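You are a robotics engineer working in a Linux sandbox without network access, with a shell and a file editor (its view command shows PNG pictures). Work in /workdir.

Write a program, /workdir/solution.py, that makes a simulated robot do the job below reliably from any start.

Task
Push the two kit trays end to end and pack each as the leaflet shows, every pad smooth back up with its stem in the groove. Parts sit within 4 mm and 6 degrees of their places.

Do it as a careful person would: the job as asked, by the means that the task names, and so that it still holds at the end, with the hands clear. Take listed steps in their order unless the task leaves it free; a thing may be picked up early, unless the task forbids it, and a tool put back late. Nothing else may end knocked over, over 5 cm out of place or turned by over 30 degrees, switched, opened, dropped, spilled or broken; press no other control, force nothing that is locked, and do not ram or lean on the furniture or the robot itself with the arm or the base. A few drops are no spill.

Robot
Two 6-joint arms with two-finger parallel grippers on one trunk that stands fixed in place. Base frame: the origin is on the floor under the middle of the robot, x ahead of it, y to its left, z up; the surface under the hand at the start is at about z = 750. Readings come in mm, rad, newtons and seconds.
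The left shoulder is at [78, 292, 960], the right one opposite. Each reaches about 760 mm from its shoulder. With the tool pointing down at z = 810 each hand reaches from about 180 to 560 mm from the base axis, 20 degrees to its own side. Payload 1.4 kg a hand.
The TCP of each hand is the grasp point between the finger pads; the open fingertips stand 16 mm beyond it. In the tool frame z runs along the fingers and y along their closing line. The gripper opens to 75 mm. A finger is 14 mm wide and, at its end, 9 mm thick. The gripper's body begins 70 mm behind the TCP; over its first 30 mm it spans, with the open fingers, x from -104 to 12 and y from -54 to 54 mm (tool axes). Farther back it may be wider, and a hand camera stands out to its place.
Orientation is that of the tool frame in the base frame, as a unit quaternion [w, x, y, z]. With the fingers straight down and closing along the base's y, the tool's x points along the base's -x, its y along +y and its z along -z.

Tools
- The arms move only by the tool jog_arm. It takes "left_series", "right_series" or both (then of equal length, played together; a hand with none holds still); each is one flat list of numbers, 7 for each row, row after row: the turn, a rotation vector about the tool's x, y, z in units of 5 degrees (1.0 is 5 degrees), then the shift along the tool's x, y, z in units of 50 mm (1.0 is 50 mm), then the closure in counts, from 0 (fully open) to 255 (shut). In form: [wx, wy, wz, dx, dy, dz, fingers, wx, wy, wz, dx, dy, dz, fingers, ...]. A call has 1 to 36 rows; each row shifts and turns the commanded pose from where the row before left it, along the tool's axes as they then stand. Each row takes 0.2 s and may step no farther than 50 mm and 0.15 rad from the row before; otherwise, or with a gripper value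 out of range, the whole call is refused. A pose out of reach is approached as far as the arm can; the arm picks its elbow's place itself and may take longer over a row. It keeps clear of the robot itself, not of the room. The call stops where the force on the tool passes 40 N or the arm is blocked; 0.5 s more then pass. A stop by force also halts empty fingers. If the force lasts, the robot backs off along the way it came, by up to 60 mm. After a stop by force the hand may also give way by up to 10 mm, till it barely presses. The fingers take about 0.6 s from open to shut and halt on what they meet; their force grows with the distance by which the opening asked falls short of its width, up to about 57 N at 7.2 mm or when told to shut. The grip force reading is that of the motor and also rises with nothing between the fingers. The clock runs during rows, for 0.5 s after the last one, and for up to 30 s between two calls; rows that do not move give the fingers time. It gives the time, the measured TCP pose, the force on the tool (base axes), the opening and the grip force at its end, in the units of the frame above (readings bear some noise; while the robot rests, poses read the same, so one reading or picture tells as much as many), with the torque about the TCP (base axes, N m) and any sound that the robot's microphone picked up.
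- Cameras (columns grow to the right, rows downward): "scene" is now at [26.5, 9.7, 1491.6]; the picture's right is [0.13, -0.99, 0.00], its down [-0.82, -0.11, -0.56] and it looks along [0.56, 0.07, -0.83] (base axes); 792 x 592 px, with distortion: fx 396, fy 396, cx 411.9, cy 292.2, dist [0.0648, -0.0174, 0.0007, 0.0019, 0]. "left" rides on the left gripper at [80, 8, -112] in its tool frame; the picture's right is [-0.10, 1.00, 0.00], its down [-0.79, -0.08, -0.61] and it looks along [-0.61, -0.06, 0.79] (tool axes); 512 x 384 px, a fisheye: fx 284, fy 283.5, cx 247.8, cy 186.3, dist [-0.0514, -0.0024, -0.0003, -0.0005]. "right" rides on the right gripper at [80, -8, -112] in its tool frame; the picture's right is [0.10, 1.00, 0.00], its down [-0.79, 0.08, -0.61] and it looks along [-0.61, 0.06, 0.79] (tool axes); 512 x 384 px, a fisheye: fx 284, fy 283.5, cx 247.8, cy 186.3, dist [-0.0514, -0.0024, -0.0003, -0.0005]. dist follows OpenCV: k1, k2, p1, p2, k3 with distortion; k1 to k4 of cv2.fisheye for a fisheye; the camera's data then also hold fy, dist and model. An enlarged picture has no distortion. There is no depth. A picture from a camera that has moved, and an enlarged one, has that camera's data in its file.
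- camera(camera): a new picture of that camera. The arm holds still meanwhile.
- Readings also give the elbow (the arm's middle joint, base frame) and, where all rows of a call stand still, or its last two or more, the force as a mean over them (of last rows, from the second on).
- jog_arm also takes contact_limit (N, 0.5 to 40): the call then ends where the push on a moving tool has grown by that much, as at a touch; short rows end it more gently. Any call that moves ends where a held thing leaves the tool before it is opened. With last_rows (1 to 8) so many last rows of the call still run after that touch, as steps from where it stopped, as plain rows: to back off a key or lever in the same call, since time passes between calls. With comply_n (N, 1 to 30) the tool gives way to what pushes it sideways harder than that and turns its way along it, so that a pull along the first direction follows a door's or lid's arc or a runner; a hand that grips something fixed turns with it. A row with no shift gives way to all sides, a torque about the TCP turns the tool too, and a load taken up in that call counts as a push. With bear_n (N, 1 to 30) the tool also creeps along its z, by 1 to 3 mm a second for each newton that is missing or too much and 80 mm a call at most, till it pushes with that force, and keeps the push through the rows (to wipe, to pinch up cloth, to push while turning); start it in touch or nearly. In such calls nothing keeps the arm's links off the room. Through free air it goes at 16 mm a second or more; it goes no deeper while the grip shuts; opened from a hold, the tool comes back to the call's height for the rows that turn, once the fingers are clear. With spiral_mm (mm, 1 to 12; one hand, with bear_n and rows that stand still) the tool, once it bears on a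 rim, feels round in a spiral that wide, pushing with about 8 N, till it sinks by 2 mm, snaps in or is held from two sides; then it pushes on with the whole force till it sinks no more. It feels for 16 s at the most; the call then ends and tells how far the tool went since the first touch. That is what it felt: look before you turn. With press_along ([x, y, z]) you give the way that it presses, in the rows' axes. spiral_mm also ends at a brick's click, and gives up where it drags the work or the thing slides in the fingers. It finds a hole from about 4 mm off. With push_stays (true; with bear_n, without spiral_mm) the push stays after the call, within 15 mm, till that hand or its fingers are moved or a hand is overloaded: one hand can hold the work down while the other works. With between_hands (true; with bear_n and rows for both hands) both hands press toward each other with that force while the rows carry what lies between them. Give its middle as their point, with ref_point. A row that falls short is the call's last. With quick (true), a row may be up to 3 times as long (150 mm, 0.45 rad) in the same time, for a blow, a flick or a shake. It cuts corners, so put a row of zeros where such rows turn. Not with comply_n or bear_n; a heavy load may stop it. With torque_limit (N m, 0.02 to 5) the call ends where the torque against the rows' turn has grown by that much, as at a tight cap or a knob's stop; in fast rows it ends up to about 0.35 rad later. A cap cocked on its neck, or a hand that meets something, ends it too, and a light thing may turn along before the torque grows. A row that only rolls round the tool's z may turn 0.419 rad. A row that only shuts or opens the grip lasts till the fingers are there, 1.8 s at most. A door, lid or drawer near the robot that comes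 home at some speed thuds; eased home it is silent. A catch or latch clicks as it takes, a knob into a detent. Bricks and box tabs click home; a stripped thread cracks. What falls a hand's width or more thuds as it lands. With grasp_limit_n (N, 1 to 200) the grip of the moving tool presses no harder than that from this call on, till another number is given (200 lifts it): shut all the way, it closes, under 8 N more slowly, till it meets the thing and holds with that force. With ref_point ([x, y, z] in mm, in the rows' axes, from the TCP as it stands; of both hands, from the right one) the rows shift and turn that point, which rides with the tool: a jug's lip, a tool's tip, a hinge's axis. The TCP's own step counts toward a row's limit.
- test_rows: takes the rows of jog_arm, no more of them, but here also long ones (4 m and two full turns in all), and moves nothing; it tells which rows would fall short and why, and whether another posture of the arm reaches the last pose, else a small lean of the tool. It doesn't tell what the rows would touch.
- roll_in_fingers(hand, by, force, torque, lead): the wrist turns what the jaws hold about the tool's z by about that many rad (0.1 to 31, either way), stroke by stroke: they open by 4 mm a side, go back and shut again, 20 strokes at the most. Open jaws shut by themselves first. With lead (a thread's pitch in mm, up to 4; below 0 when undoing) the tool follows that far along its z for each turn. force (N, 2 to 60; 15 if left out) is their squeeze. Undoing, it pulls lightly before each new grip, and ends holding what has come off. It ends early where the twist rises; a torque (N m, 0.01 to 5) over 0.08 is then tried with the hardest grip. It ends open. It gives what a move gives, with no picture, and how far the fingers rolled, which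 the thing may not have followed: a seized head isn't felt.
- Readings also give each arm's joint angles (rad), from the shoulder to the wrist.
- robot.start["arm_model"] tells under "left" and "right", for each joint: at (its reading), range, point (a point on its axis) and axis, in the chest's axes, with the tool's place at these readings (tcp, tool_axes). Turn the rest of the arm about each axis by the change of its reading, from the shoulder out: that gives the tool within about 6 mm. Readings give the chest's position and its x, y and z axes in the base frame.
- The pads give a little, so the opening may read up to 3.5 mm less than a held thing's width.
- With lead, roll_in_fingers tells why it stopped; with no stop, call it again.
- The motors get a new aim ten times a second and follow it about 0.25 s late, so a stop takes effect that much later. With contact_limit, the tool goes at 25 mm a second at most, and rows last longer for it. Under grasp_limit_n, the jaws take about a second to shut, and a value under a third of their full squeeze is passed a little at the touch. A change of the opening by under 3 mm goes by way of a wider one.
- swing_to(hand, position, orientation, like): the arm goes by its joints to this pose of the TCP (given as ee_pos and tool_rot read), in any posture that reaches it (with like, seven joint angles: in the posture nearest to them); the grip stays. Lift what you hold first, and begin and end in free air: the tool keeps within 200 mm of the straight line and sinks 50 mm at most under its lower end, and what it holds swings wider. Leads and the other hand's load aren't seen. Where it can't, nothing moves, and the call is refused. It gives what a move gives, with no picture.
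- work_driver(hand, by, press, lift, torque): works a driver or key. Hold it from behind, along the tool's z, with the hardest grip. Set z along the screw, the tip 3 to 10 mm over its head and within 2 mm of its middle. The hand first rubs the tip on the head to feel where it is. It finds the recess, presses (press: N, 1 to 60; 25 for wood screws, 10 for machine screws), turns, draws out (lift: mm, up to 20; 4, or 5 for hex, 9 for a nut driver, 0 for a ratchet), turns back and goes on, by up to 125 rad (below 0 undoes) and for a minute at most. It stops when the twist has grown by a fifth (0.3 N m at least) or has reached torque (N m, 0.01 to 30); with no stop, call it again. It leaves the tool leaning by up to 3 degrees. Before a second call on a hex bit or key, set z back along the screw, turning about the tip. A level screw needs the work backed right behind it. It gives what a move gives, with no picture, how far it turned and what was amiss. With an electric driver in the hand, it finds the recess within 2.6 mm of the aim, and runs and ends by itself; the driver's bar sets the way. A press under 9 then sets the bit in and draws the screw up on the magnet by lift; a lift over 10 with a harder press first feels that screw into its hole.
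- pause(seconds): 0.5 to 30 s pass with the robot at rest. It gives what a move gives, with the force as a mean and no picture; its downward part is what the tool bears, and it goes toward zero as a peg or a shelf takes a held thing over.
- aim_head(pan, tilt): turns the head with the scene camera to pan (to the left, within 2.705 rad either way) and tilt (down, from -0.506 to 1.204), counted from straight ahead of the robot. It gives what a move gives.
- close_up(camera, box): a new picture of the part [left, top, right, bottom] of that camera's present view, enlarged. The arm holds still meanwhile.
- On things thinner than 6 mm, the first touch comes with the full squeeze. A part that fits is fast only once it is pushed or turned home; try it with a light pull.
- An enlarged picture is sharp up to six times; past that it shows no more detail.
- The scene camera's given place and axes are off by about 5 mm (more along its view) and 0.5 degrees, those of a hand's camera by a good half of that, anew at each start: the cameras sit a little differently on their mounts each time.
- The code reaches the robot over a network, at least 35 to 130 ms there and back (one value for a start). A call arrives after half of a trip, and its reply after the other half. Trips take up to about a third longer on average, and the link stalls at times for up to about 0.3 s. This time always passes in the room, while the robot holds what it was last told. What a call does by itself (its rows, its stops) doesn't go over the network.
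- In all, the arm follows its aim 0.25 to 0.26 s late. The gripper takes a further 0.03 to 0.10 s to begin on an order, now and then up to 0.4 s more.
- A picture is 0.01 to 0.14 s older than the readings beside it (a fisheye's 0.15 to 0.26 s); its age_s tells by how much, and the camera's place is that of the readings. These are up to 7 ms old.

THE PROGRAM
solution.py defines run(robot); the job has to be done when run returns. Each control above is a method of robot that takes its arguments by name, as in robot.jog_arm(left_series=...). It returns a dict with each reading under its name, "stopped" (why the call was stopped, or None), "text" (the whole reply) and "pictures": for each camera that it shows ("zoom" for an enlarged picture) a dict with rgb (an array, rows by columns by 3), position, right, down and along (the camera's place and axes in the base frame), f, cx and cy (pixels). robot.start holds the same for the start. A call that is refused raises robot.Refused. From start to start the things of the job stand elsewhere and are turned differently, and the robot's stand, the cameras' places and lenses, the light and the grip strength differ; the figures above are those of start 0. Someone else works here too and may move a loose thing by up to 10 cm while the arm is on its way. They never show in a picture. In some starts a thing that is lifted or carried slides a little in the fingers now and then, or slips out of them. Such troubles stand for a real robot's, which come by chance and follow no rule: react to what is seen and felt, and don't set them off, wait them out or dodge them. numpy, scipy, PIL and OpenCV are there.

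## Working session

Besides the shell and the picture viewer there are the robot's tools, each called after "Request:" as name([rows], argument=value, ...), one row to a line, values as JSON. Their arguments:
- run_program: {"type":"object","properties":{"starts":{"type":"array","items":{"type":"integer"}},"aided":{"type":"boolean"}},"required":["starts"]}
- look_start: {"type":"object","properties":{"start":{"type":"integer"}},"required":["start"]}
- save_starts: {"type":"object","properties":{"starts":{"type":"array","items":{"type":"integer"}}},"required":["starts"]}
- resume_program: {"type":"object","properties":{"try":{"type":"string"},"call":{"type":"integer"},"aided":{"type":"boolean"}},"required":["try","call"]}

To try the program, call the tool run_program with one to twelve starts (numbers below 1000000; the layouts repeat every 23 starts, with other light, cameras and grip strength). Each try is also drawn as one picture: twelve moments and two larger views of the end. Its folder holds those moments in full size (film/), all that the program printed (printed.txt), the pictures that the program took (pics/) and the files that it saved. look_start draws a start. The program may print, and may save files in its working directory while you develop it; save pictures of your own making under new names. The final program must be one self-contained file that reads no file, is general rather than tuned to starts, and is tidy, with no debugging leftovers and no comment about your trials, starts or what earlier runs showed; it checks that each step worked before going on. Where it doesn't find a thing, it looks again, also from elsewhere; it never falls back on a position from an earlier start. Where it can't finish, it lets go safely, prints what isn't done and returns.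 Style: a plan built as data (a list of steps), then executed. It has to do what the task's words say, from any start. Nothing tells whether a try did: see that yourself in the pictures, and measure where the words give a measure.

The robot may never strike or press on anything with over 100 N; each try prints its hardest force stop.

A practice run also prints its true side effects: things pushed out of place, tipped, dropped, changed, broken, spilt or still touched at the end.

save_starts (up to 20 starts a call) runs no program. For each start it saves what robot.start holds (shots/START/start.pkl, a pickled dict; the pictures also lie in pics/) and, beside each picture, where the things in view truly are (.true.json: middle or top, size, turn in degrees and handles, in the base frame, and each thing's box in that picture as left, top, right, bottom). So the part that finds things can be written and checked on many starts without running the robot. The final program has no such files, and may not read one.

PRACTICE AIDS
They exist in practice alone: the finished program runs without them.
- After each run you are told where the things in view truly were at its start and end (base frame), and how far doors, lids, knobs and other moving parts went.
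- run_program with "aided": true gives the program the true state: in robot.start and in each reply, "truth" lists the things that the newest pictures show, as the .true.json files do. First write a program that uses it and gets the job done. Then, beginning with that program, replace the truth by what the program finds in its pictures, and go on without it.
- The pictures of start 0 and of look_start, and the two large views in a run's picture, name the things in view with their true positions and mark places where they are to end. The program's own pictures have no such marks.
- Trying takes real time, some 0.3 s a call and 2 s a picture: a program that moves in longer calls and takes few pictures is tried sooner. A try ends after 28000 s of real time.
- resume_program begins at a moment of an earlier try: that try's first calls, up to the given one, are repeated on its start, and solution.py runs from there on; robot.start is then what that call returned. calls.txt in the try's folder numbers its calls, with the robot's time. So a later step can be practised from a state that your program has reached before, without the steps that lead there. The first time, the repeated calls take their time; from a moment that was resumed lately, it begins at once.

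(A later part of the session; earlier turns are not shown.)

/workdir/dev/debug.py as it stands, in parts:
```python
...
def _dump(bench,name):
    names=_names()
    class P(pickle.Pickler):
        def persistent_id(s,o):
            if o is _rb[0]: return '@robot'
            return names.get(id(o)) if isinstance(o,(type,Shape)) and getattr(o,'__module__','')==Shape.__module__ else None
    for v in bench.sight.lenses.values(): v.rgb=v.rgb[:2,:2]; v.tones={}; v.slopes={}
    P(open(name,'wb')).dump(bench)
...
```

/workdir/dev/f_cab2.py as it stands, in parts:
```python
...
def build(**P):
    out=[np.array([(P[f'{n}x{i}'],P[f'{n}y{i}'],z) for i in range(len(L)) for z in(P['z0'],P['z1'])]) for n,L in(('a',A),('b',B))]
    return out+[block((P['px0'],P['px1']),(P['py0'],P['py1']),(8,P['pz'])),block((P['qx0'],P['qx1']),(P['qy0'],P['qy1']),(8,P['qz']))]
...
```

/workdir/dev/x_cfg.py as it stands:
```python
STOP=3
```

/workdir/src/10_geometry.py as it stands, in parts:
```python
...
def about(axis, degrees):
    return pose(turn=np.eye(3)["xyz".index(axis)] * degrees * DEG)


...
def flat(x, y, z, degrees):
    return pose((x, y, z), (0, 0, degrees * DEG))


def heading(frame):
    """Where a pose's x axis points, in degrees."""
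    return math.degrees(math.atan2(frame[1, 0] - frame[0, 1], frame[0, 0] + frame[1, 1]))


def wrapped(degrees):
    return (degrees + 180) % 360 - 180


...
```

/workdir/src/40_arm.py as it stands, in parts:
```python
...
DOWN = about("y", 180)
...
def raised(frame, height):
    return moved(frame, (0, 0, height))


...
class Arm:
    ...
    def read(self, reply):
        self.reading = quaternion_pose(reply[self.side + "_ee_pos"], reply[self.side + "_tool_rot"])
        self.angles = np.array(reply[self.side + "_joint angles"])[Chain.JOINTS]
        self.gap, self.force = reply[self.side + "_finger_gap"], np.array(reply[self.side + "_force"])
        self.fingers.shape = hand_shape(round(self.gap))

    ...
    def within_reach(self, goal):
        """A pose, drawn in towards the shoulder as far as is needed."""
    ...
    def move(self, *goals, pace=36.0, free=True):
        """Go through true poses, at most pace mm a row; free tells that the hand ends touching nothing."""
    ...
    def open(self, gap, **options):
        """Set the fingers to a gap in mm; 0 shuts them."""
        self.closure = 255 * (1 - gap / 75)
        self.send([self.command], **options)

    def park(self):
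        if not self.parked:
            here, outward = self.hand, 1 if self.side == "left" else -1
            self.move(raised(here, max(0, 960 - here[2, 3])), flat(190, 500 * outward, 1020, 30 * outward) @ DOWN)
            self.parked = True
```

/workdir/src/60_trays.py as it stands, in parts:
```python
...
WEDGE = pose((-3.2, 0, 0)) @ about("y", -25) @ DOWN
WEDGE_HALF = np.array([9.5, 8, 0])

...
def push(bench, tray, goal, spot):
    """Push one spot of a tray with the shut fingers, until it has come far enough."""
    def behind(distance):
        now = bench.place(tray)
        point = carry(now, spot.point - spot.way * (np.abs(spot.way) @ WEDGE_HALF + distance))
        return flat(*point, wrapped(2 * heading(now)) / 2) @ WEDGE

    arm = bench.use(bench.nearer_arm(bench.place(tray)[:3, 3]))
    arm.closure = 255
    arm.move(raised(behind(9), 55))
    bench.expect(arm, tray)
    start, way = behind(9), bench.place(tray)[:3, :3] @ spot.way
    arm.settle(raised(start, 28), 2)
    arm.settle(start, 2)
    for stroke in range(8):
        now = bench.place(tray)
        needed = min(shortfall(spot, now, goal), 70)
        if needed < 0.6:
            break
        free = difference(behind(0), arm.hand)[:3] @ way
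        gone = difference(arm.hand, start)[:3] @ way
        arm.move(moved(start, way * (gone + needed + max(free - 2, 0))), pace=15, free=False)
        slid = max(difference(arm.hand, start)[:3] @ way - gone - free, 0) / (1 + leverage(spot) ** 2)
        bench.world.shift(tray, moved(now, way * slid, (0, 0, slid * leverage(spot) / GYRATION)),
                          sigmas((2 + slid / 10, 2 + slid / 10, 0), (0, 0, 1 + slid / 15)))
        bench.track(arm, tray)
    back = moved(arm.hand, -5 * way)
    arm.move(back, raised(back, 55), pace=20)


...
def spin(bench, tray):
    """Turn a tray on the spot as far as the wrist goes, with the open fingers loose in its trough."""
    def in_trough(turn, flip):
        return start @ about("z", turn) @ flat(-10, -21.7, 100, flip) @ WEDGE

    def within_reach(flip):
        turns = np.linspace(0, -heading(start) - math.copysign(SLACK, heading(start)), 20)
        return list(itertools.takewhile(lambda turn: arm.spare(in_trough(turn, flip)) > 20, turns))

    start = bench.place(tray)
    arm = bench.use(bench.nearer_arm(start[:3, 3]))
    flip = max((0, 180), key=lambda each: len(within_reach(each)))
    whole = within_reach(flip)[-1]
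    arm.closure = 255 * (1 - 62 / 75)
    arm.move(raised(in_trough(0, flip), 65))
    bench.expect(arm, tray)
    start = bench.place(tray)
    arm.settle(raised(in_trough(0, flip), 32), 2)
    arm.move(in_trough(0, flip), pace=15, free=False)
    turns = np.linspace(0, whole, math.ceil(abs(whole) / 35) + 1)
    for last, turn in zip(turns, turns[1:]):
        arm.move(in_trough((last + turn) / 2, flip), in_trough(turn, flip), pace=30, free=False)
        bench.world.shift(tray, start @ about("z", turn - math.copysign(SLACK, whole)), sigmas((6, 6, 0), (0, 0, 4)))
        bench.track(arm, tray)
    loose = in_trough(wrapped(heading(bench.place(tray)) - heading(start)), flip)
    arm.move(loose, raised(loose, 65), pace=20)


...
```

```bash
cd /workdir; cat src/70_parts.py src/90_plan.py dev/debug.py dev/build.py dev/x_cfg.py dev/tv.py
```

```text
# ---------------------------------------------------------------- packing the parts
# seat: a part's place in its tray; release: how far over it the fingers can bring it; stops: the
# heights over that at which it is lined up; rest: where on a tray it can lie for a new grip.
# corner: where the fingertips' lowest edge goes, in the part's frame; rolls, tilts and leans: the
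# hand's attitudes to choose from; width: of what is gripped; force: the squeeze; mass: in kg.

Packing = collections.namedtuple("Packing", "seat release stops rest corner rolls tilts leans width force mass")
PACKING = {
    "post": Packing(pose((-10.6, 2.3, 53.3)) @ about("y", -3), -2, (102, 70, 36, 8), None,
                    (0.5, 44.9, 22), (0,), (38, 40, 42, 35, 30), (0,), 24, 200, 0.4),
    "link": Packing(pose((44.7, -40.5, 73.5)), 12, (22, 9), pose((-48, -20, 100)),
                    (0, 0, 9.2), (90, -90), (15, 20, 25, 10, 30, 5, 35, 40, 45), (0,), 17, 40, 0.05),
    "pad": Packing(pose((14, -27.8, 95)), 3.2, (14, 4), None,
                   (-62.5, 0, 2.5), (0,), (30, 35, 40, 45, 50), (0,), 8.4, 200, 0.08),
    "pouch": Packing(pose((-27.3, -76.7, 84.5)) @ about("y", -11) @ pose((0, 0, -15)), 1, (36, 18, 4), None,
                     (-21, 0, 24), (0,), (20, 25, 15), (0, 3, 6, 9, 12, 15, 18), 6, 15, 0.01),
    "cable": Packing(pose((13, 87, 73)) @ about("y", 10.5), 4, (34, 16, 4), pose((14, -27.8, 103)),
                     (-3, 1.7, 3), (0,), (20, 25, 15, 30, 10, 35, 5), (0, 4, 8), 10, 25, 0.02)}
Grip = collections.namedtuple("Grip", "room arm pick hold")
CARRYING = TABLE + 128


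def opening(packing):
    return packing.width + 20


def clearance(world, points, ignored):
    """The least distance from points to the things that lie about."""
    least = 50.0
    for thing in world.things:
        if thing is not ignored and not thing.holder:
            local = carry(inverse(world.place(thing)), points)
            local = local[np.linalg.norm(local - thing.shape.middle, axis=1) < 180]
            for planes in thing.shape.blockers if len(local) else ():
                least = min(least, (local @ planes[:, :3].T + planes[:, 3]).max(1).min())
    return least


def choose_grip(bench, part, source, goal):
    """The grip that leaves most room at both ends of a part's way; room below 0 means there is none."""
    packing, grips = PACKING[part.kind.name], []
    points = hand_points(opening(packing))
    for arm, roll, (rank, tilt) in itertools.product(bench.arms, packing.rolls, enumerate(packing.tilts)):
        hold = about("z", roll) @ about("y", -tilt) @ DOWN @ pose((-7, 0, -16))
        corner = pose(packing.corner)
        there = min(arm.spare(raised(goal @ corner @ hold, height)) for height in (0, packing.stops[0]))
        outward = np.sign((source[:3, 3] - arm.chain.points[0]) @ source[:3, 1])
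        for lean in packing.leans if there > 0 else ():
            pick = corner @ about("x", outward * lean) @ hold
            here = min(arm.spare(raised(source @ pick, height)) for height in (0, 20))
            if here > 0:
                room = min(there, here, 2 * clearance(bench.world, carry(source @ pick, points), part))
                grips.append((min(room, 16) - 0.3 * rank - 0.9 * lean, Grip(room - 3, arm, pick, corner @ hold)))
    return max(grips, key=lambda each: each[0])[1] if grips else Grip(-1000, None, None, None)


def cross_over(bench, arm, goal, part=None):
    """Bring a hand to a pose by way of a height that clears the trays."""
    def aloft(frame):
        points = carry(inverse(arm.hand) @ bench.place(part), part.shape.points) if part else [(0, 0, 20)]
        return arm.within_reach(raised(frame, max(0, CARRYING - carry(frame, points)[:, 2].min())))

    arm.move(aloft(arm.hand), aloft(goal), goal)


def pick_up(bench, part, grip):
    packing, arm, world = PACKING[part.kind.name], bench.use(grip.arm), bench.world

    def over(distance):
        return bench.place(part) @ grip.pick @ pose((0, 0, -distance))

    arm.closure = 255 * (1 - opening(packing) / 75)
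    cross_over(bench, arm, arm.within_reach(over(95)))
    bench.expect(arm, part)
    arm.move(over(32))
    bench.expect(arm, part)
    arm.settle(over(14), 2)
    arm.settle(over(0))
    arm.open(0, grasp_limit_n=packing.force)
    if abs(arm.gap - packing.width + 1) > 4:
        raise Trouble(f"{part.name} is not properly between the fingers ({arm.gap:.0f} mm)")
    slip = inverse(arm.hand) @ over(0)
    held = arm.hand @ pose((slip[0, 3], 0, slip[2, 3]), (0, to_six(slip)[4], 0)) @ inverse(grip.hold)
    world.put(part, held, sigmas((1.2, 1, 1.2), (1.5, 2.5, 1.5)), arm)
    arm.bear(packing.mass)
    arm.move(raised(arm.hand, 25), pace=15)


def check_hold(bench, arm, part):
    """See how a part sits in the fingers."""
    if arm.gap < PACKING[part.kind.name].width - 5:
        raise Trouble(f"{part.name} slipped out of the fingers")
    bench.world.loosen(part, sigmas((1, 0.2, 1), (0.3, 2, 0.3)), inverse(part.frame))
    if not any(bench.sight.look(arm, part) + bench.sight.look(None, part)):
        raise Trouble(f"{part.name} is not seen in the fingers")


def put_down(bench, part, tray, seat, release, stops):
    packing, arm, world = PACKING[part.kind.name], part.holder, bench.world

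    def over(height):
        return raised(bench.place(tray) @ seat, release + height) @ inverse(bench.place(part)) @ arm.hand

    cross_over(bench, arm, arm.within_reach(over(stops[0] + 25)), part)
    bench.expect(arm, tray)
    check_hold(bench, arm, part)
    arm.settle(over(stops[0]), 2)
    bench.expect(arm, tray)
    check_hold(bench, arm, part)
    for height in stops:
        arm.settle(over(height))
    arm.move(over(0), pace=6, free=False)
    if (arm.hand - over(0))[2, 3] > 5:
        raise Trouble(f"{part.name} does not go down into its place")
    arm.bear(0)
    arm.open(packing.width + 4)
    world.put(part, bench.place(tray) @ seat, sigmas(2.5, 4))
    arm.move(raised(arm.hand, 22), pace=10)
    arm.closure = 0
    arm.move(arm.within_reach(raised(arm.hand, 60)))


def pack(bench, kind, index):
    """Put one part of a kind into a tray."""
    packing, tray = PACKING[kind], bench.trays[index]
    loose = [part for part in bench.things[kind] if part not in bench.packed]
    goal = bench.place(tray) @ packing.seat
    grips = {part: choose_grip(bench, part, bench.place(part), goal) for part in loose}
    part = max(loose, key=lambda each: min(grips[each].room, 10) - 0.01 * np.linalg.norm((bench.place(each) - goal)[:3, 3]))
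    grip = grips[part]
    if grip.room < 0 and packing.rest is not None:
        routes = [(choose_grip(bench, part, bench.place(part), bench.place(stand) @ packing.rest),
                   choose_grip(bench, part, bench.place(stand) @ packing.rest, goal), stand) for stand in bench.trays]
        first, grip, stand = max(routes, key=lambda route: min(route[0].room, route[1].room))
        if min(first.room, grip.room) >= 0:
            pick_up(bench, part, first)
            put_down(bench, part, stand, packing.rest, 0, (16, 4))
    if grip.room < 0:
        raise Trouble(f"there is no grip that takes {part.name} to {tray.name}")
    pick_up(bench, part, grip)
    put_down(bench, part, tray, packing.seat, packing.release, packing.stops)
    bench.packed[part] = tray
    bench.sight.look(grip.arm, tray, part)

# ---------------------------------------------------------------- the plan

Step = collections.namedtuple("Step", "what action arguments")
PLAN = [Step("find everything", survey, ()),
        Step("turn the trays the same way round", turn_trays, ()),
        Step("push the trays end to end", join_trays, ())]
PLAN += [Step(f"pack a {kind} into the {side} tray", pack, (kind, index))
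         for kind in ("post", "link", "pad", "pouch", "cable") for index, side in ((1, "left"), (0, "right"))]


def recover(bench):
    for arm in bench.arms:
        arm.park()


def perform(bench, step):
    """Try a step a few times; True if it worked."""
    for _ in range(4):
        try:
            step.action(bench, *step.arguments)
            return True
        except Trouble as trouble:
            print(f"{step.what}: {trouble}")
            recover(bench)
    return False


def run(robot):
    bench = Bench(robot)
    for step in PLAN:
        if not perform(bench, step):
            print("not done:", step.what)
            break
    bench.use(None)
# ---- development only
import pickle, time
np.set_printoptions(precision=1, suppress=True, linewidth=200)
_count=[0]; _shown=[]; _T0=time.time()
def six(f): return np.round(to_six(f)/sigmas(1,1),1).tolist()
def _draw(view,items,fits):
    im=np.ascontiguousarray((255*(view.rgb/255.)**.6).astype('u1'))
    for shape,rel,others,color in fits:
        for p in edges(view,shape,rel,others)[1]: cv2.circle(im,tuple((p*16).astype(int)),12,color,-1,cv2.LINE_AA,4)
    return im
_obs=World.observe; _match=World.match; _learn=World.learn; _pic=Sight.picture
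_last={}
def _picture(self,arm,points):
    v=_pic(self,arm,points)
    if v is not None: _count[0]+=1; v.n=_count[0]; v.fits=[]
    return v
def _m(self,view,thing,slack=0.0):
    f=_match(self,view,thing,slack); _last.setdefault('fits',[]).append(f); return f
def _save(view): cv2.imwrite(f'v{view.n:03d}.jpg',_draw(view,None,view.fits)[:,:,::-1],[cv2.IMWRITE_JPEG_QUALITY,88])
def _o(self,view,thing):
    _last['fits']=[]; before=self.relative(view,thing); others=self.around(view,thing)
    r=_obs(self,view,thing); f=max(_last['fits'],key=lambda f:f.share)
    print(f"  v{view.n} {view.arm.side[0] if view.arm else 's'} {thing.name}: {r} {'/'.join(f'{g.share:.2f}' for g in _last['fits'])} L{f.length:.0f} d={six(inverse(before)@(self.relative(view,thing) if r else f.pose))}")
    view.fits.append((thing.shape,self.relative(view,thing) if r else f.pose,others,(0,255,0) if r else (255,0,0))); _save(view)
    return r
World.observe=_o; World.match=_m; Sight.picture=_picture
_admit=Sight.admit
def _a(self,thing,frame,arm=None):
    r=_admit(self,thing,frame,arm); print(f'  v{_count[0]} admit {thing.name} {r}',six(self.world.place(thing) if r else frame)); return r
Sight.admit=_a
def calib(world):
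    for k in world.blocks:
        if isinstance(k,tuple) and k[1] in('joints','mount','stand'): print('   ',k[0].side,k[1],world.value(k)/(DEG if k[1] in('joints','sag') else sigmas(1,1)))
    print('    scene',world.value('scene')/sigmas(1,1))
# ---- harness: call count, truth, saved states
class _Robot:
    def __init__(s,r): s.r=r; s.n=0; s.start=r.start; s.Refused=r.Refused; s.truth=[]; s.t=0
    def __getattr__(s,k):
        f=getattr(s.r,k)
        def g(**kw):
            o=f(**kw); s.n+=1; s.t=o.get('time_s',s.t)
            if o.get('truth'): s.truth=o['truth']
            if o.get('stopped'): print('  STOPPED',o['stopped'])
            for l in o.get('text','').splitlines():
                if any(w in l.lower() for w in('sound','heard','thud','click')): print('  SOUND',l[:200])
            s.last=o; return o
        return g
_G=globals(); _rb=[None]
def _names(): return {id(v):k for k,v in _G.items() if isinstance(v,(type,Shape))}
def _dump(bench,name):
    names=_names()
    class P(pickle.Pickler):
        def persistent_id(s,o):
            if o is _rb[0]: return '@robot'
            return names.get(id(o)) if isinstance(o,(type,Shape)) and getattr(o,'__module__','')==Shape.__module__ else None
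    for v in bench.sight.lenses.values(): v.rgb=v.rgb[:2,:2]; v.tones={}; v.slopes={}
    P(open(name,'wb')).dump(bench)
def _load(path):
    class U(pickle.Unpickler):
        def persistent_load(s,k): return _rb[0] if k=='@robot' else _G[k]
    return U(open(path,'rb')).load()
_perform=perform; _run=run; RESUME=None; STOP=99; RETRY=False
def perform(bench,step):
    i=PLAN.index(step) if step in PLAN else -1; r=_rb[0]
    if i>=STOP: return True
    _dump(bench,f'state_{i}_{r.n}.pkl'); print(f'== {i} {step.what} call {r.n} t {r.t:.0f} real {time.time()-_T0:.0f}')
    return _perform(bench,step) if RETRY else _once(bench,step)
def run(robot):
    global Bench
    r=_rb[0]=_Robot(robot)
    if RESUME:
        _,i,n=RESUME.split('/')[-1][:-4].split('_'); r.n=int(n); b=_load('/workdir/runs/'+RESUME)
        for s in PLAN[int(i):]:
            if not perform(b,s): print('not done',s.what); break
        b.use(None)
    else: _run(r)
    print(f'== end call {r.n} t {r.t:.0f} real {time.time()-_T0:.0f}')
_push=push
def push(bench,tray,goal,spot):
    print(f' push {tray.name} at {spot.point[:2]} way {spot.way[:2]} need {shortfall(spot,bench.place(tray),goal):.1f} from {six(bench.place(tray))}')
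    _push(bench,tray,goal,spot); print(f'  -> left {shortfall(spot,bench.place(tray),goal):.1f} at {six(bench.place(tray))}')
_settle=Arm.settle
def _s(self,goal,*a,**k):
    n=_rb[0].n
    try: _settle(self,goal,*a,**k)
    finally: print(f'  settle {self.side[0]} x{_rb[0].n-n} {np.round(difference(self.hand,goal)/sigmas(1,1),1).tolist()}')
Arm.settle=_s
_track=Bench.track
def _t(self,arm,thing):
    _track(self,arm,thing); print('    hand in thing',six(inverse(self.place(thing))@arm.hand@inverse(WEDGE)),'F',arm.force)
Bench.track=_t
def _once(bench,step):
    try: step.action(bench,*step.arguments); return True
    except Trouble as e:
        print('TROUBLE',e); recover(bench); return False
_pick=pick_up; _put=put_down; _open=Arm.open; _pack=pack
def pick_up(bench,part,grip):
    print(f' pick {part.name} {grip.arm.side} room {grip.room:.0f} at {six(bench.place(part))} grip {six(grip.pick@inverse(DOWN))}')
    _pick(bench,part,grip); a=grip.arm; print('  lifted gap',a.gap,'F',a.force,'lead',a.lead()*1e3,'bias',a.friction.mean[:,0]*1e3,'band',a.friction.mean[:,1]*1e3)
def put_down(bench,part,tray,seat,release,stops):
    _cur[:]=bench,part,tray,seat
    try: _put(bench,part,tray,seat,release,stops)
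    finally: _cur[:]=[]
_cur=[]
def _op(self,gap,**k):
    if _cur: b,p,t,s=_cur; print('  release at',six(inverse(b.place(t)@s)@b.place(p)),'F',self.force,'lead',self.lead()*1e3,'bias',self.friction.mean[:,0]*1e3)
    h=self.hand; _open(self,gap,**k); print(f'  open {gap:.0f}: gap {self.gap} force {_rb[0].last[self.side+"_grasp_force"]} hand moved',np.round(difference(self.hand,h)/sigmas(1,1),1).tolist())
Arm.open=_op
def pack(bench,kind,index):
    _pack(bench,kind,index)
    for p,t in bench.packed.items():
        if p.kind.name==kind and t is bench.trays[index]: print(' PACKED',p.name,'off',six(inverse(bench.place(t)@PACKING[kind].seat)@bench.place(p)),'tray',six(bench.place(t)))
PLAN[:]=[s._replace(action=pack) if s.action is _pack else s for s in PLAN]
import glob,sys
def text(upto=None):
    return "\n".join(open(f).read().rstrip("\n")+"\n" for f in sorted(glob.glob('/workdir/src/*.py')) if upto is None or f.split('/')[-1][:2]<=upto)
if __name__=='__main__':
    t=text()
    for extra in sys.argv[1:]: t+="\n\n"+open(extra).read()
    compile(t,'solution.py','exec'); open('/workdir/solution.py','w').write(t); print(len(t.splitlines()),'lines')
STOP=3
import sys,cv2,numpy as np
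from cam import tile
run=sys.argv[1]; cols=int(sys.argv[2]); w=int(sys.argv[3]); ims=[]
for n in sys.argv[4:]:
    im=cv2.imread(f'/workdir/runs/{run}/v{int(n):03d}.jpg') if n.isdigit() else cv2.imread(f'/workdir/runs/{run}/{n}')
    if im is None: continue
    s=min(w/im.shape[1],w*.8/im.shape[0]); im=cv2.resize(im,None,fx=s,fy=s,interpolation=cv2.INTER_AREA if s<1 else cv2.INTER_CUBIC); cv2.putText(im,n[-16:],(5,18),0,.6,(0,255,255),2); ims.append(im)
cv2.imwrite('/workdir/v/a.png',tile(ims,cols))
```

View /workdir/start0/pics/000_scene.png

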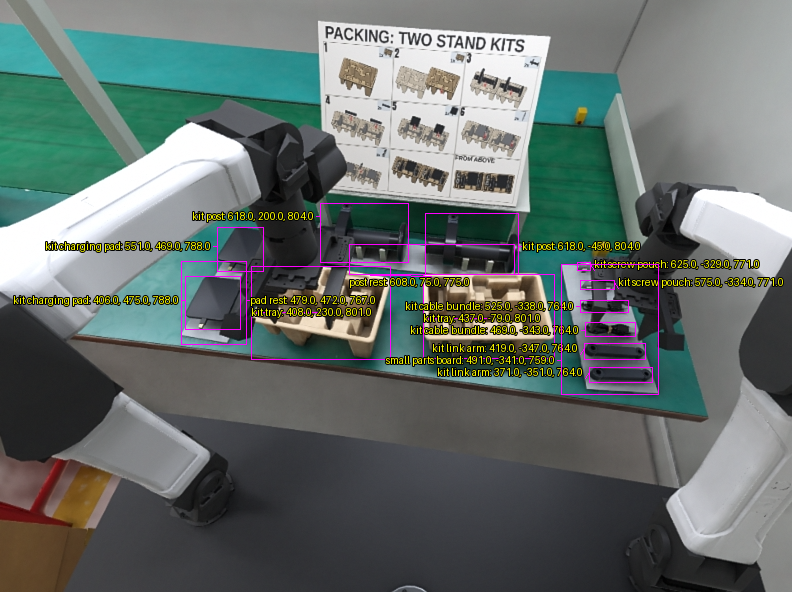

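View /workdir/v/above_raw.png

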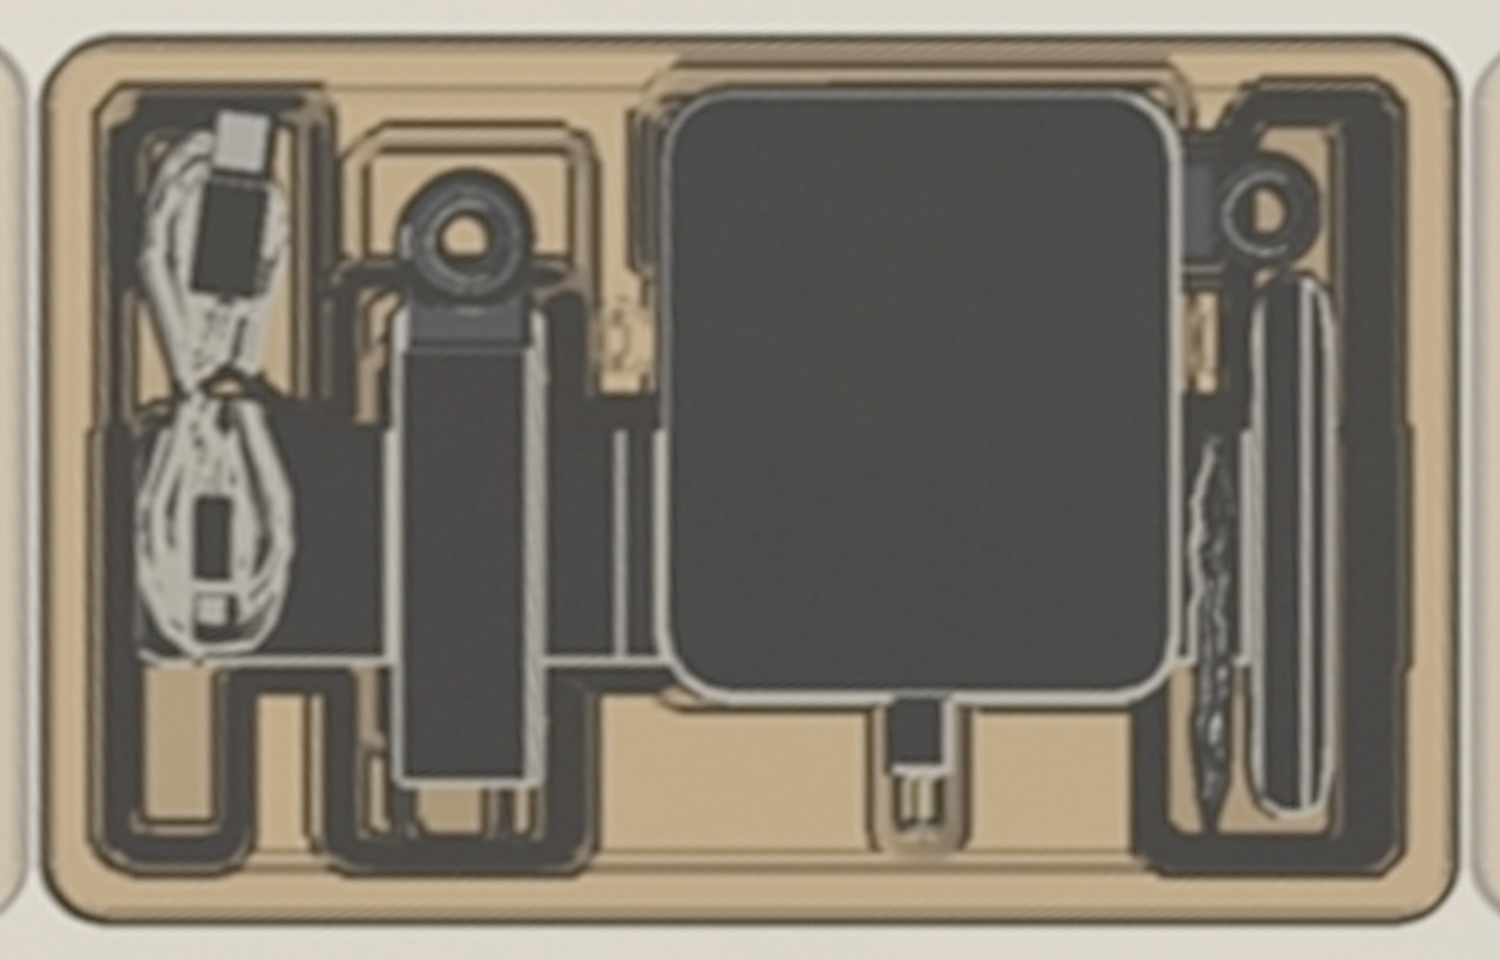

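```bash
cd /workdir; python - <<'E'
import re
def sub(f,a,b):
    t=open(f).read(); assert t.count(a)==1,(f,a,t.count(a)); open(f,'w').write(t.replace(a,b))
sub('src/40_arm.py','''            self.move(raised(here, max(0, 960 - here[2, 3])), flat(190, 500 * outward, 1020, 30 * outward) @ DOWN)''',
'''            self.move(self.within_reach(raised(here, max(0, 960 - here[2, 3]))),
                      flat(200, 560 * outward, 1000, 50 * outward) @ about("y", -15) @ DOWN)''')
sub('src/60_trays.py','''WEDGE_HALF = np.array([9.5, 8, 0])''','''WEDGE_HALF = 9.0''')
sub('src/60_trays.py','''spot.way * (np.abs(spot.way) @ WEDGE_HALF + distance))
        return flat(*point, wrapped(2 * heading(now)) / 2) @ WEDGE''','''spot.way * (WEDGE_HALF + distance))
        return flat(*point, wrapped(4 * heading(now)) / 4) @ WEDGE''')
sub('src/60_trays.py','''max(free - 2, 0))), pace=15, free=False)''','''max(free - 2, 0))), pace=15)''')
sub('src/60_trays.py','''in_trough(turn, flip), pace=30, free=False)''','''in_trough(turn, flip), pace=30)''')
E
cat > dev/ed.py <<'E'
def sub(f,a,b):
    f='/workdir/'+f; t=open(f).read(); assert t.count(a)==1,(f,a,t.count(a)); open(f,'w').write(t.replace(a,b))
E
echo "STOP=3" > dev/x_cfg.py; python dev/build.py dev/debug.py dev/x_cfg.py
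```

```text
1451 lines
```

Request:
run_program(starts=[14], aided=true)

```text
start 14: the program ran to its end; ended at 251 s after 163 calls; force stops 0; side effects: none; picture: runs/019_start14/film.png
truly, at the start (base frame, mm): kit post middle [568.0, 99.0, 804.0], turned 0.0 degrees; kit link arm middle [341.0, -391.0, 764.0], turned -90.0 degrees; kit charging pad middle [367.0, 382.0, 788.0], turned -79.0 degrees; kit screw pouch middle [546.0, -399.0, 771.0], turned -92.0 degrees; kit cable bundle middle [439.0, -395.0, 764.0], turned -94.0 degrees; kit tray middle [397.0, -136.0, 801.0], turned -80.0 degrees; kit post middle [568.0, -146.0, 804.0], turned 0.0 degrees; kit link arm middle [389.0, -393.0, 764.0], turned -93.0 degrees; kit charging pad middle [511.0, 402.0, 788.0], turned -84.0 degrees; kit screw pouch middle [596.0, -401.0, 771.0], turned -92.0 degrees; kit cable bundle middle [495.0, -397.0, 764.0], turned -91.0 degrees; kit tray middle [401.0, 154.0, 801.0], turned 90.0 degrees; post rest middle [558.0, -25.0, 775.0], turned -90.0 degrees; pad rest middle [439.0, 392.0, 767.0], turned -82.0 degrees; small parts board middle [461.0, -396.0, 759.0], turned -92.0 degrees; leaflet middle [718.0, -10.0, 1017.0], turned -91.0 degrees
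truly, at the end (base frame, mm): kit post middle [568.0, 99.0, 804.0], turned 0.0 degrees; kit link arm middle [341.0, -391.0, 764.0], turned -90.0 degrees; kit charging pad middle [367.0, 382.0, 788.0], turned -79.0 degrees; kit screw pouch middle [546.0, -399.0, 771.0], turned -92.0 degrees; kit cable bundle middle [439.0, -395.0, 764.0], turned -94.0 degrees; kit tray middle [392.0, -85.0, 801.0], turned -89.0 degrees; kit post middle [568.0, -146.0, 804.0], turned 0.0 degrees; kit link arm middle [389.0, -393.0, 764.0], turned -93.0 degrees; kit charging pad middle [511.0, 402.0, 788.0], turned -84.0 degrees; kit screw pouch middle [596.0, -401.0, 771.0], turned -92.0 degrees; kit cable bundle middle [495.0, -397.0, 764.0], turned -91.0 degrees; kit tray middle [390.0, 150.0, 801.0], turned -89.0 degrees; small parts board middle [461.0, -396.0, 759.0], turned -92.0 degrees; pad rest middle [439.0, 392.0, 767.0], turned -82.0 degrees
0.0, 0.0]
 push tray 2 at [ 73.5 -85. ] way [-1  0] need 12.0 from [405.5, -97.7, 749.5, -0.2, 0.2, 4.4]
  v64 r tray 2: True 1.00 L280 d=[-3.0, -2.0, -1.4, -0.2, 0.2, 0.3]
  settle r x1 [-0.6, -0.9, -0.4, -0.1, -0.0, 0.3]
  settle r x1 [-0.7, -0.8, 1.1, 0.1, -0.1, 0.3]
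  v65 s tray 2: True 0.93 L736 d=[0.3, 0.5, 0.0, -0.0, 0.0, 0.8]
    hand in thing [81.0, -84.8, 108.5, 0.1, -0.3, 1.1] F [5.1 0.2 0.4]
  v66 s tray 2: True 0.93 L732 d=[0.6, 0.4, 0.0, -0.0, 0.0, 0.6]
    hand in thing [80.9, -83.0, 108.4, 0.4, -0.8, 2.0] F [5.1 1.9 0.8]
  v67 s tray 2: True 0.93 L732 d=[0.6, 0.3, 0.0, -0.0, 0.0, 0.5]
    hand in thing [81.1, -81.7, 107.0, 0.1, -0.5, 2.9] F [0.8 0.  1.7]
  -> left 0.6 at [398.5, -96.7, 749.6, -0.2, 0.2, 1.5]
  v68 s tray 2: True 0.98 L752 d=[0.0, 0.0, 0.0, -0.0, 0.0, -0.0]
  v68 s tray 1: True 0.97 L752 d=[-0.0, 0.0, -0.0, 0.0, 0.0, 0.0]
  v69 s tray 2: True 0.99 L752 d=[-0.0, 0.0, 0.0, -0.0, 0.0, -0.0]
  v69 s tray 1: True 0.97 L752 d=[-0.0, 0.0, -0.0, 0.0, 0.0, 0.0]
 push tray 2 at [  0 105] way [0 1] need 9.5 from [398.6, -96.8, 749.6, -0.2, 0.2, 1.4]
  v70 r tray 2: True 0.98 L444 d=[0.1, 1.8, 0.8, 0.3, -0.1, -0.1]
  settle r x1 [-1.2, -0.8, 0.1, 0.2, -0.2, -0.1]
  settle r x1 [-1.5, -0.6, -0.3, 0.1, -0.1, -0.2]
  v71 s tray 2: True 0.89 L288 d=[-1.9, -1.0, -0.0, 0.0, -0.0, -0.2]
    hand in thing [0.4, 97.0, 103.5, -0.1, -0.2, 0.1] F [-4.6 -6.6 -0.5]
  v72 s tray 2: True 0.89 L292 d=[0.1, -1.5, -0.0, 0.0, 0.0, -0.1]
    hand in thing [0.8, 97.5, 104.1, -0.1, 0.0, 0.2] F [-1.5 -3.  -0.6]
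  v73 s tray 2: True 0.87 L300 d=[0.1, -1.3, -0.0, 0.0, 0.0, -0.5]
    hand in thing [1.9, 97.3, 107.3, 0.3, -0.2, 0.5] F [-0.5 -1.6 -1.6]
  -> left -0.6 at [396.4, -86.7, 749.6, -0.2, 0.2, 0.7]
  v74 s tray 2: True 0.71/0.74 L364 d=[0.0, 0.1, -0.0, 0.0, -0.0, -0.1]
  v74 s tray 1: True 0.65/0.85 L672 d=[0.1, 0.0, -0.0, -0.0, -0.1, -0.0]
 push tray 2 at [-73.5   0. ] way [1 0] need 2.7 from [396.3, -86.5, 749.5, -0.2, 0.3, 0.6]
  v75 r tray 2: True 0.88 L672 d=[1.5, -1.8, 0.0, -0.0, -0.3, -0.5]
  settle r x3 [-0.4, 0.1, -1.5, -0.1, 0.1, 0.0]
  settle r x1 [-0.5, -1.4, 0.6, -0.2, 0.1, -0.1]
  v76 s tray 2: True 0.75/0.75 L336 d=[1.8, 0.0, 0.0, -0.0, 0.0, -0.1]
    hand in thing [-84.3, -0.0, 106.7, -0.2, -0.3, -0.2] F [-3.  -1.8  0.2]
  -> left 0.5 at [398.5, -86.5, 749.5, -0.2, 0.3, 0.5]
  v77 s tray 2: True 0.90 L420 d=[0.3, -0.1, -0.0, -0.0, 0.0, 0.1]
  v77 s tray 1: True 0.78/0.96 L752 d=[0.0, 0.1, -0.0, 0.0, 0.0, 0.0]
== end call 163 t 251 real 376
```

```bash
cd /workdir; grep -vE "admit| True |settle . x[01] " runs/019_start14/printed.txt | cut -c1-170; ls runs/019_start14/*.pkl
```

```text
== 0 find everything call 0 t 0 real 0
  v20 r tray 1: None 0.96 L96 d=[-0.2, 0.1, -0.0, -0.0, 0.0, -0.0]
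  v23 l tray 2: None 1.00 L76 d=[0.3, -0.2, 0.3, -0.0, 0.0, 0.0]
== 1 turn the trays the same way round call 35 t 61 real 99
 push tray 1 at [-73.5   0. ] way [1 0] need 27.6 from [411.3, 152.1, 750.1, 0.2, -0.1, 179.3]
    hand in thing [-82.7, -0.4, 107.4, 1.2, -0.4, 179.5] F [ 3.7 -1.1 -0.6]
    hand in thing [-83.5, -0.0, 106.6, 0.8, -0.1, 179.6] F [ 5.6 -3.2 -0.6]
  -> left 0.1 at [383.7, 151.9, 750.1, 0.3, -0.1, 179.7]
  settle l x2 [0.2, -0.4, -0.1, 0.2, -0.1, 0.0]
    hand in thing [-13.4, -16.9, 101.6, 0.4, -0.0, 162.7] F [-3.3 -0.2  0.4]
    hand in thing [-13.3, -17.0, 101.9, 0.5, 0.1, 163.0] F [-1.9  0.5  0. ]
    hand in thing [-14.8, -14.4, 99.8, -0.1, -0.3, 162.9] F [-2.2  0.4  0.3]
    hand in thing [-14.1, -14.8, 99.8, -0.0, -0.2, 162.9] F [-2.8  0.3  0.9]
    hand in thing [-10.8, -17.4, 101.7, -0.2, -0.3, -19.7] F [ 3.  -1.2 -0.9]
    hand in thing [-9.1, -12.5, 102.3, -0.2, -0.4, -20.8] F [ 2.7 -2.3  0.5]
    hand in thing [-9.3, -8.4, 101.7, -0.5, -0.7, -20.7] F [ 2.5 -2.6  1.4]
== 2 push the trays end to end call 74 t 131 real 197
 push tray 1 at [-73.5   0. ] way [1 0] need 21.7 from [378.3, 141.0, 750.3, 0.1, 0.0, 0.5]
  settle l x2 [-1.3, -0.1, -1.0, -0.0, 0.1, -0.0]
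    hand in thing [-81.3, 0.9, 106.5, 0.2, 0.3, 0.3] F [-3.3  1.3 -0.5]
    hand in thing [-81.3, 0.5, 106.5, -0.2, -0.2, -0.1] F [-3.2  1.8  0.1]
  -> left -0.1 at [399.9, 138.8, 750.1, 0.2, 0.1, 0.5]
 push tray 1 at [  0 105] way [0 1] need 9.6 from [400.0, 138.8, 750.1, 0.2, 0.1, 0.5]
    hand in thing [0.4, 97.0, 105.6, -0.4, -0.0, 0.6] F [ 2.9 -1.7 -0.1]
    hand in thing [-0.2, 97.0, 107.4, -0.3, -0.4, 0.6] F [ 2.5 -1.   0.6]
    hand in thing [0.3, 96.9, 107.4, -0.3, -0.4, 0.4] F [-0.8 -0.8  1.6]
  -> left -0.2 at [399.7, 148.6, 750.1, 0.2, 0.2, 0.1]
 push tray 2 at [  0 105] way [0 1] need 38.7 from [403.2, -137.8, 749.6, -0.2, 0.2, 9.2]
    hand in thing [-0.1, 96.8, 104.8, -0.2, -0.3, 0.4] F [-2.6 -3.8  0.3]
    hand in thing [0.6, 97.0, 105.6, -0.1, 0.1, 0.5] F [-1.3 -1.7  0.6]
    hand in thing [0.5, 97.0, 105.8, 0.2, -0.1, 0.2] F [ 3.7  3.  -0.1]
  -> left -0.7 at [395.0, -99.0, 749.5, -0.2, 0.2, 8.8]
  v57 s tray 2: False 0.61/0.64 L332 d=[0.1, -0.2, 0.0, -0.1, 0.0, -0.1]
 push tray 2 at [-73.5  85. ] way [1 0] need 17.6 from [396.1, -99.0, 749.5, -0.2, 0.2, 8.8]
  settle r x2 [0.8, -0.3, -0.5, 0.1, -0.0, -0.0]
  v60 s tray 2: None 0.64 L100 d=[1.1, -0.4, 0.0, -0.0, -0.0, 0.5]
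    hand in thing [-90.8, 80.0, 106.0, 0.4, -0.9, 5.5] F [-2.5 -2.3 -0.2]
  -> left -6.5 at [411.0, -99.8, 749.5, -0.2, 0.2, 3.1]
  v62 s tray 2: None 0.00 L0 d=[0.0, 0.0, 0.0, 0.0, 0.0, 0.0]
 push tray 2 at [ 73.5 -85. ] way [-1  0] need 12.0 from [405.5, -97.7, 749.5, -0.2, 0.2, 4.4]
    hand in thing [81.0, -84.8, 108.5, 0.1, -0.3, 1.1] F [5.1 0.2 0.4]
    hand in thing [80.9, -83.0, 108.4, 0.4, -0.8, 2.0] F [5.1 1.9 0.8]
    hand in thing [81.1, -81.7, 107.0, 0.1, -0.5, 2.9] F [0.8 0.  1.7]
  -> left 0.6 at [398.5, -96.7, 749.6, -0.2, 0.2, 1.5]
 push tray 2 at [  0 105] way [0 1] need 9.5 from [398.6, -96.8, 749.6, -0.2, 0.2, 1.4]
    hand in thing [0.4, 97.0, 103.5, -0.1, -0.2, 0.1] F [-4.6 -6.6 -0.5]
    hand in thing [0.8, 97.5, 104.1, -0.1, 0.0, 0.2] F [-1.5 -3.  -0.6]
    hand in thing [1.9, 97.3, 107.3, 0.3, -0.2, 0.5] F [-0.5 -1.6 -1.6]
  -> left -0.6 at [396.4, -86.7, 749.6, -0.2, 0.2, 0.7]
 push tray 2 at [-73.5   0. ] way [1 0] need 2.7 from [396.3, -86.5, 749.5, -0.2, 0.3, 0.6]
  settle r x3 [-0.4, 0.1, -1.5, -0.1, 0.1, 0.0]
    hand in thing [-84.3, -0.0, 106.7, -0.2, -0.3, -0.2] F [-3.  -1.8  0.2]
  -> left 0.5 at [398.5, -86.5, 749.5, -0.2, 0.3, 0.5]
== end call 163 t 251 real 376
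runs/019_start14/state_0_0.pkl
runs/019_start14/state_1_35.pkl
runs/019_start14/state_2_74.pkl
```

View /workdir/runs/019_start14/film.png

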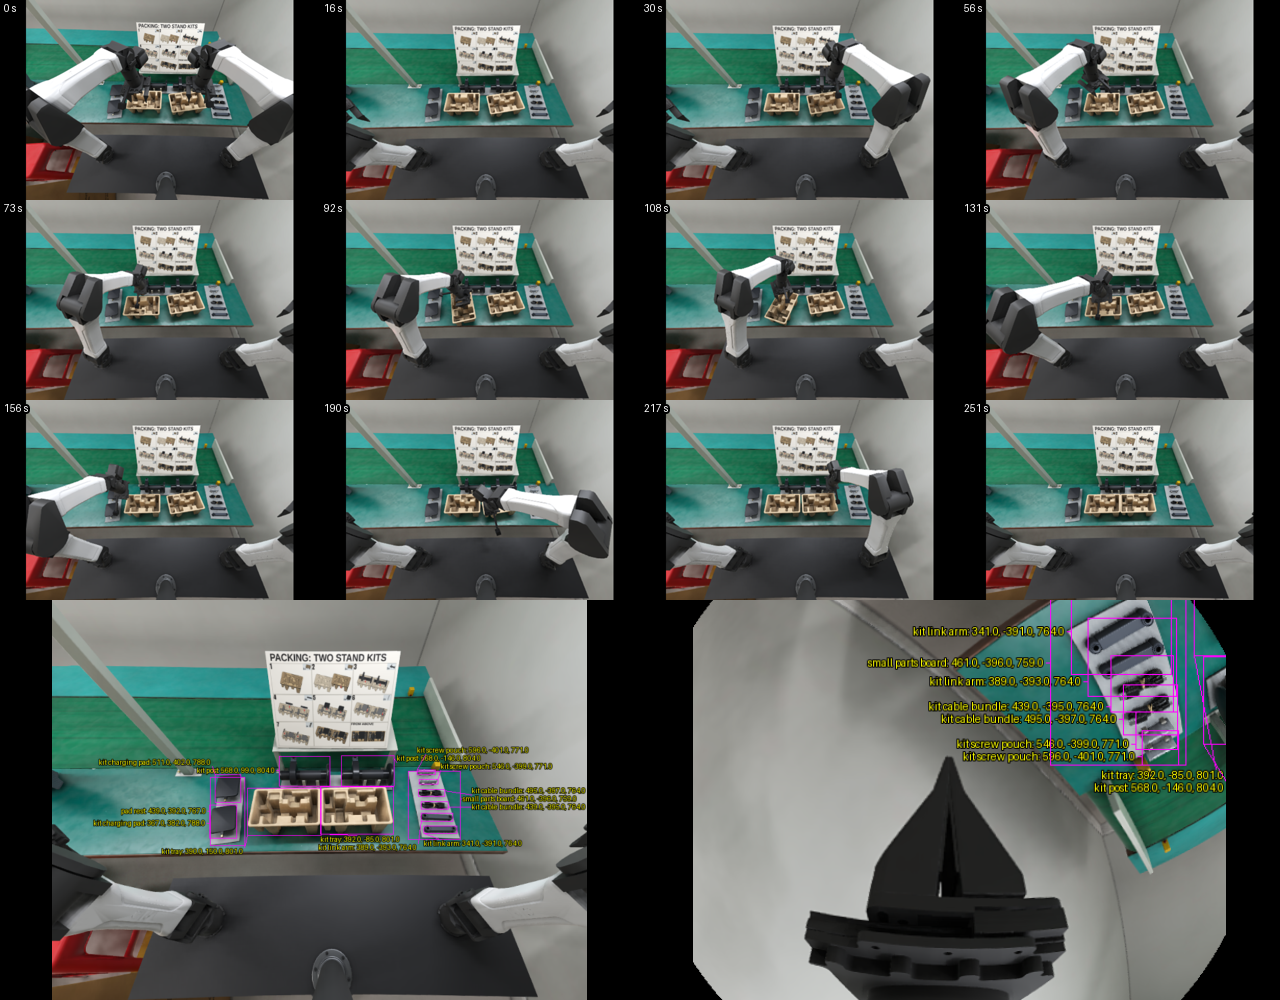

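```bash
cd /workdir; python - <<'E'
import sys; sys.path.insert(0,'dev')
from ed import sub
sub('dev/debug.py','''    if i>=STOP: return True
    _dump(bench,f'state_{i}_{r.n}.pkl'); print''','''    if i==STOP: _dump(bench,f'state_{i}_{r.n}.pkl')
    if i>=STOP: return True
    _dump(bench,f'state_{i}_{r.n}.pkl'); print''')
E
cat > dev/go.sh <<'E'
#!/bin/bash
# usage: go.sh STOP [RUN/state_file] [extra python]
cd /workdir; { echo "STOP=$1"; [ -n "$2" ] && echo "RESUME='$2'"; echo "$3"; } > dev/x_cfg.py; python dev/build.py dev/debug.py dev/x_cfg.py
E
cat > dev/lg.sh <<'E'
#!/bin/bash
grep -vE "admit| True [01]\.[7-9]| True 1.00|settle . x[01] |hand in thing" /workdir/runs/$1/printed.txt | cut -c1-${2:-190}; ls /workdir/runs/$1 | grep pkl | tr '\n' ' '
E
chmod +x dev/*.sh; dev/go.sh 4 019_start14/state_2_74.pkl
```

```text
1454 lines
```

Request:
resume_program(try="019_start14", call=74, aided=true)

```text
start 14: the program ran to its end; ended at 271 s after 98 calls; force stops 0; side effects: kit post1 is still touched; picture: runs/020_start14/film.png
truly, at the start (base frame, mm): kit post middle [568.0, 99.0, 804.0], turned 0.0 degrees; kit link arm middle [341.0, -391.0, 764.0], turned -90.0 degrees; kit charging pad middle [367.0, 382.0, 788.0], turned -79.0 degrees; kit screw pouch middle [546.0, -399.0, 771.0], turned -92.0 degrees; kit cable bundle middle [439.0, -395.0, 764.0], turned -94.0 degrees; kit tray middle [397.0, -136.0, 801.0], turned -80.0 degrees; kit post middle [568.0, -146.0, 804.0], turned 0.0 degrees; kit link arm middle [389.0, -393.0, 764.0], turned -93.0 degrees; kit charging pad middle [511.0, 402.0, 788.0], turned -84.0 degrees; kit screw pouch middle [596.0, -401.0, 771.0], turned -92.0 degrees; kit cable bundle middle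 [495.0, -397.0, 764.0], turned -91.0 degrees; kit tray middle [401.0, 154.0, 801.0], turned 90.0 degrees; post rest middle [558.0, -25.0, 775.0], turned -90.0 degrees; pad rest middle [439.0, 392.0, 767.0], turned -82.0 degrees; small parts board middle [461.0, -396.0, 759.0], turned -92.0 degrees; leaflet middle [718.0, -10.0, 1017.0], turned -91.0 degrees
truly, at the end (base frame, mm): kit post middle [215.0, 533.0, 961.0], turned 51.0 degrees; kit link arm middle [341.0, -391.0, 764.0], turned -90.0 degrees; kit charging pad middle [367.0, 382.0, 788.0], turned -79.0 degrees; kit screw pouch middle [546.0, -399.0, 771.0], turned -92.0 degrees; kit cable bundle middle [439.0, -395.0, 764.0], turned -94.0 degrees; kit tray middle [393.0, -85.0, 801.0], turned -89.0 degrees; kit post middle [568.0, -146.0, 804.0], turned 0.0 degrees; kit link arm middle [389.0, -393.0, 764.0], turned -93.0 degrees; kit charging pad middle [511.0, 402.0, 788.0], turned -84.0 degrees; kit screw pouch middle [596.0, -401.0, 771.0], turned -92.0 degrees; kit cable bundle middle [495.0, -397.0, 764.0], turned -91.0 degrees; kit tray middle [392.0, 150.0, 801.0], turned -90.0 degrees; small parts board middle [461.0, -396.0, 759.0], turned -92.0 degrees; pad rest middle [439.0, 392.0, 767.0], turned -82.0 degrees
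.0, 0.1, -0.3, 3.8] F [ 0.5 -0.9 -1. ]
  -> left -1.1 at [397.2, -96.6, 749.6, -0.2, 0.2, 0.6]
  v28 s tray 2: True 0.97 L752 d=[-0.0, 0.0, 0.0, -0.0, 0.0, -0.1]
  v28 s tray 1: True 0.97 L752 d=[-0.0, 0.0, -0.0, 0.0, 0.0, 0.0]
  v29 s tray 2: True 0.97 L752 d=[-0.0, 0.0, 0.0, -0.0, 0.0, -0.0]
  v29 s tray 1: True 0.97 L752 d=[-0.0, 0.0, -0.0, 0.0, 0.0, 0.0]
 push tray 2 at [  0 105] way [0 1] need 9.9 from [397.1, -96.6, 749.7, -0.2, 0.2, 0.5]
  v30 r tray 2: True 0.98 L436 d=[-0.3, 2.1, 1.0, 0.3, -0.1, -0.2]
  settle r x1 [-1.5, -1.0, 0.7, -0.1, 0.2, -0.2]
  settle r x1 [-0.3, 1.6, 0.3, -0.1, -0.1, 0.1]
  v31 s tray 2: True 0.88 L292 d=[-1.7, -0.8, -0.0, 0.0, 0.0, -0.3]
    hand in thing [-0.3, 96.8, 105.2, -0.2, -0.1, 0.5] F [-2.8 -4.7 -0.7]
  v32 s tray 2: True 0.84 L296 d=[0.1, -0.9, -0.0, 0.0, 0.0, -0.4]
    hand in thing [1.0, 97.0, 105.1, 0.2, -0.0, 1.0] F [-4.  -7.3 -0.7]
  -> left -0.1 at [395.2, -86.6, 749.6, -0.2, 0.2, -0.2]
  v33 s tray 2: True 0.71/0.73 L368 d=[0.1, 0.0, -0.0, 0.0, -0.0, -0.0]
  v33 s tray 1: True 0.73/0.83 L672 d=[0.1, 0.0, -0.0, -0.0, -0.1, -0.0]
 push tray 2 at [-73.5   0. ] way [1 0] need 3.5 from [395.2, -86.5, 749.6, -0.2, 0.2, -0.2]
  v34 r tray 2: True 0.86 L668 d=[1.2, -1.5, -0.2, -0.0, -0.3, -0.3]
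  settle r x2 [-0.1, -0.4, -1.3, 0.1, 0.2, -0.0]
  settle r x1 [-1.4, -1.0, -1.1, -0.0, 0.0, -0.1]
  v35 s tray 2: True 0.72/0.75 L332 d=[1.2, 0.2, 0.0, 0.0, -0.0, -0.1]
    hand in thing [-83.7, 0.1, 107.8, 0.2, -0.3, -0.1] F [-2.8 -1.7 -0.7]
  -> left 0.1 at [398.6, -86.3, 749.6, -0.1, 0.2, -0.3]
  v36 s tray 2: True 0.72/0.95 L336 d=[0.7, -0.1, -0.0, -0.0, 0.0, 0.0]
  v36 s tray 1: True 0.83 L752 d=[-0.0, 0.0, -0.0, 0.0, 0.0, 0.0]
== 3 pack a post into the left tray call 160 t 243 real 275
 pick post 1 left room 17 at [572.6, 96.5, 799.8, 0.3, 0.6, -0.4] grip [-3.8, 44.9, 38.9, 0.0, -38.0, 0.0]
  v37 l post 1: True 0.76 L696 d=[-4.0, -1.8, 0.7, -0.3, 0.5, -0.7]
  v38 l post 1: True 0.81 L678 d=[0.2, 1.6, 0.5, 0.0, 0.1, 0.1]
  settle l x1 [-0.5, -0.9, 0.5, 0.1, 0.0, -0.2]
  settle l x1 [-0.8, 0.2, 0.3, 0.1, 0.1, -0.2]
  open 0: gap 24.4 force 59.1 hand moved [0.5, -0.3, 0.2, -0.0, -0.2, -0.0]
  lifted gap 24.4 F [ 2.3 -1.4 -4.5] lead [ -0.5 -35.3 -15.4  -6.6 -10.4  -3. ] bias [  2.7  -6.7  -4.1 -12.9  -4.2   1.3] band [ 3.3 11.8 11.4  6.6  6.1  4.1]
  v39 l tray 1: None 1.00 L156 d=[2.5, -1.1, -0.7, -0.1, -0.2, 0.1]
TROUBLE tray 1 is not where it was
not done pack a post into the left tray
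== end call 172 t 270 real 308
```

```bash
cd /workdir/dev; python tv.py 020_start14 3 560 37 38 39; ls ../runs/020_start14/*.pkl
```

```text
../runs/020_start14/state_2_74.pkl
../runs/020_start14/state_3_160.pkl
```

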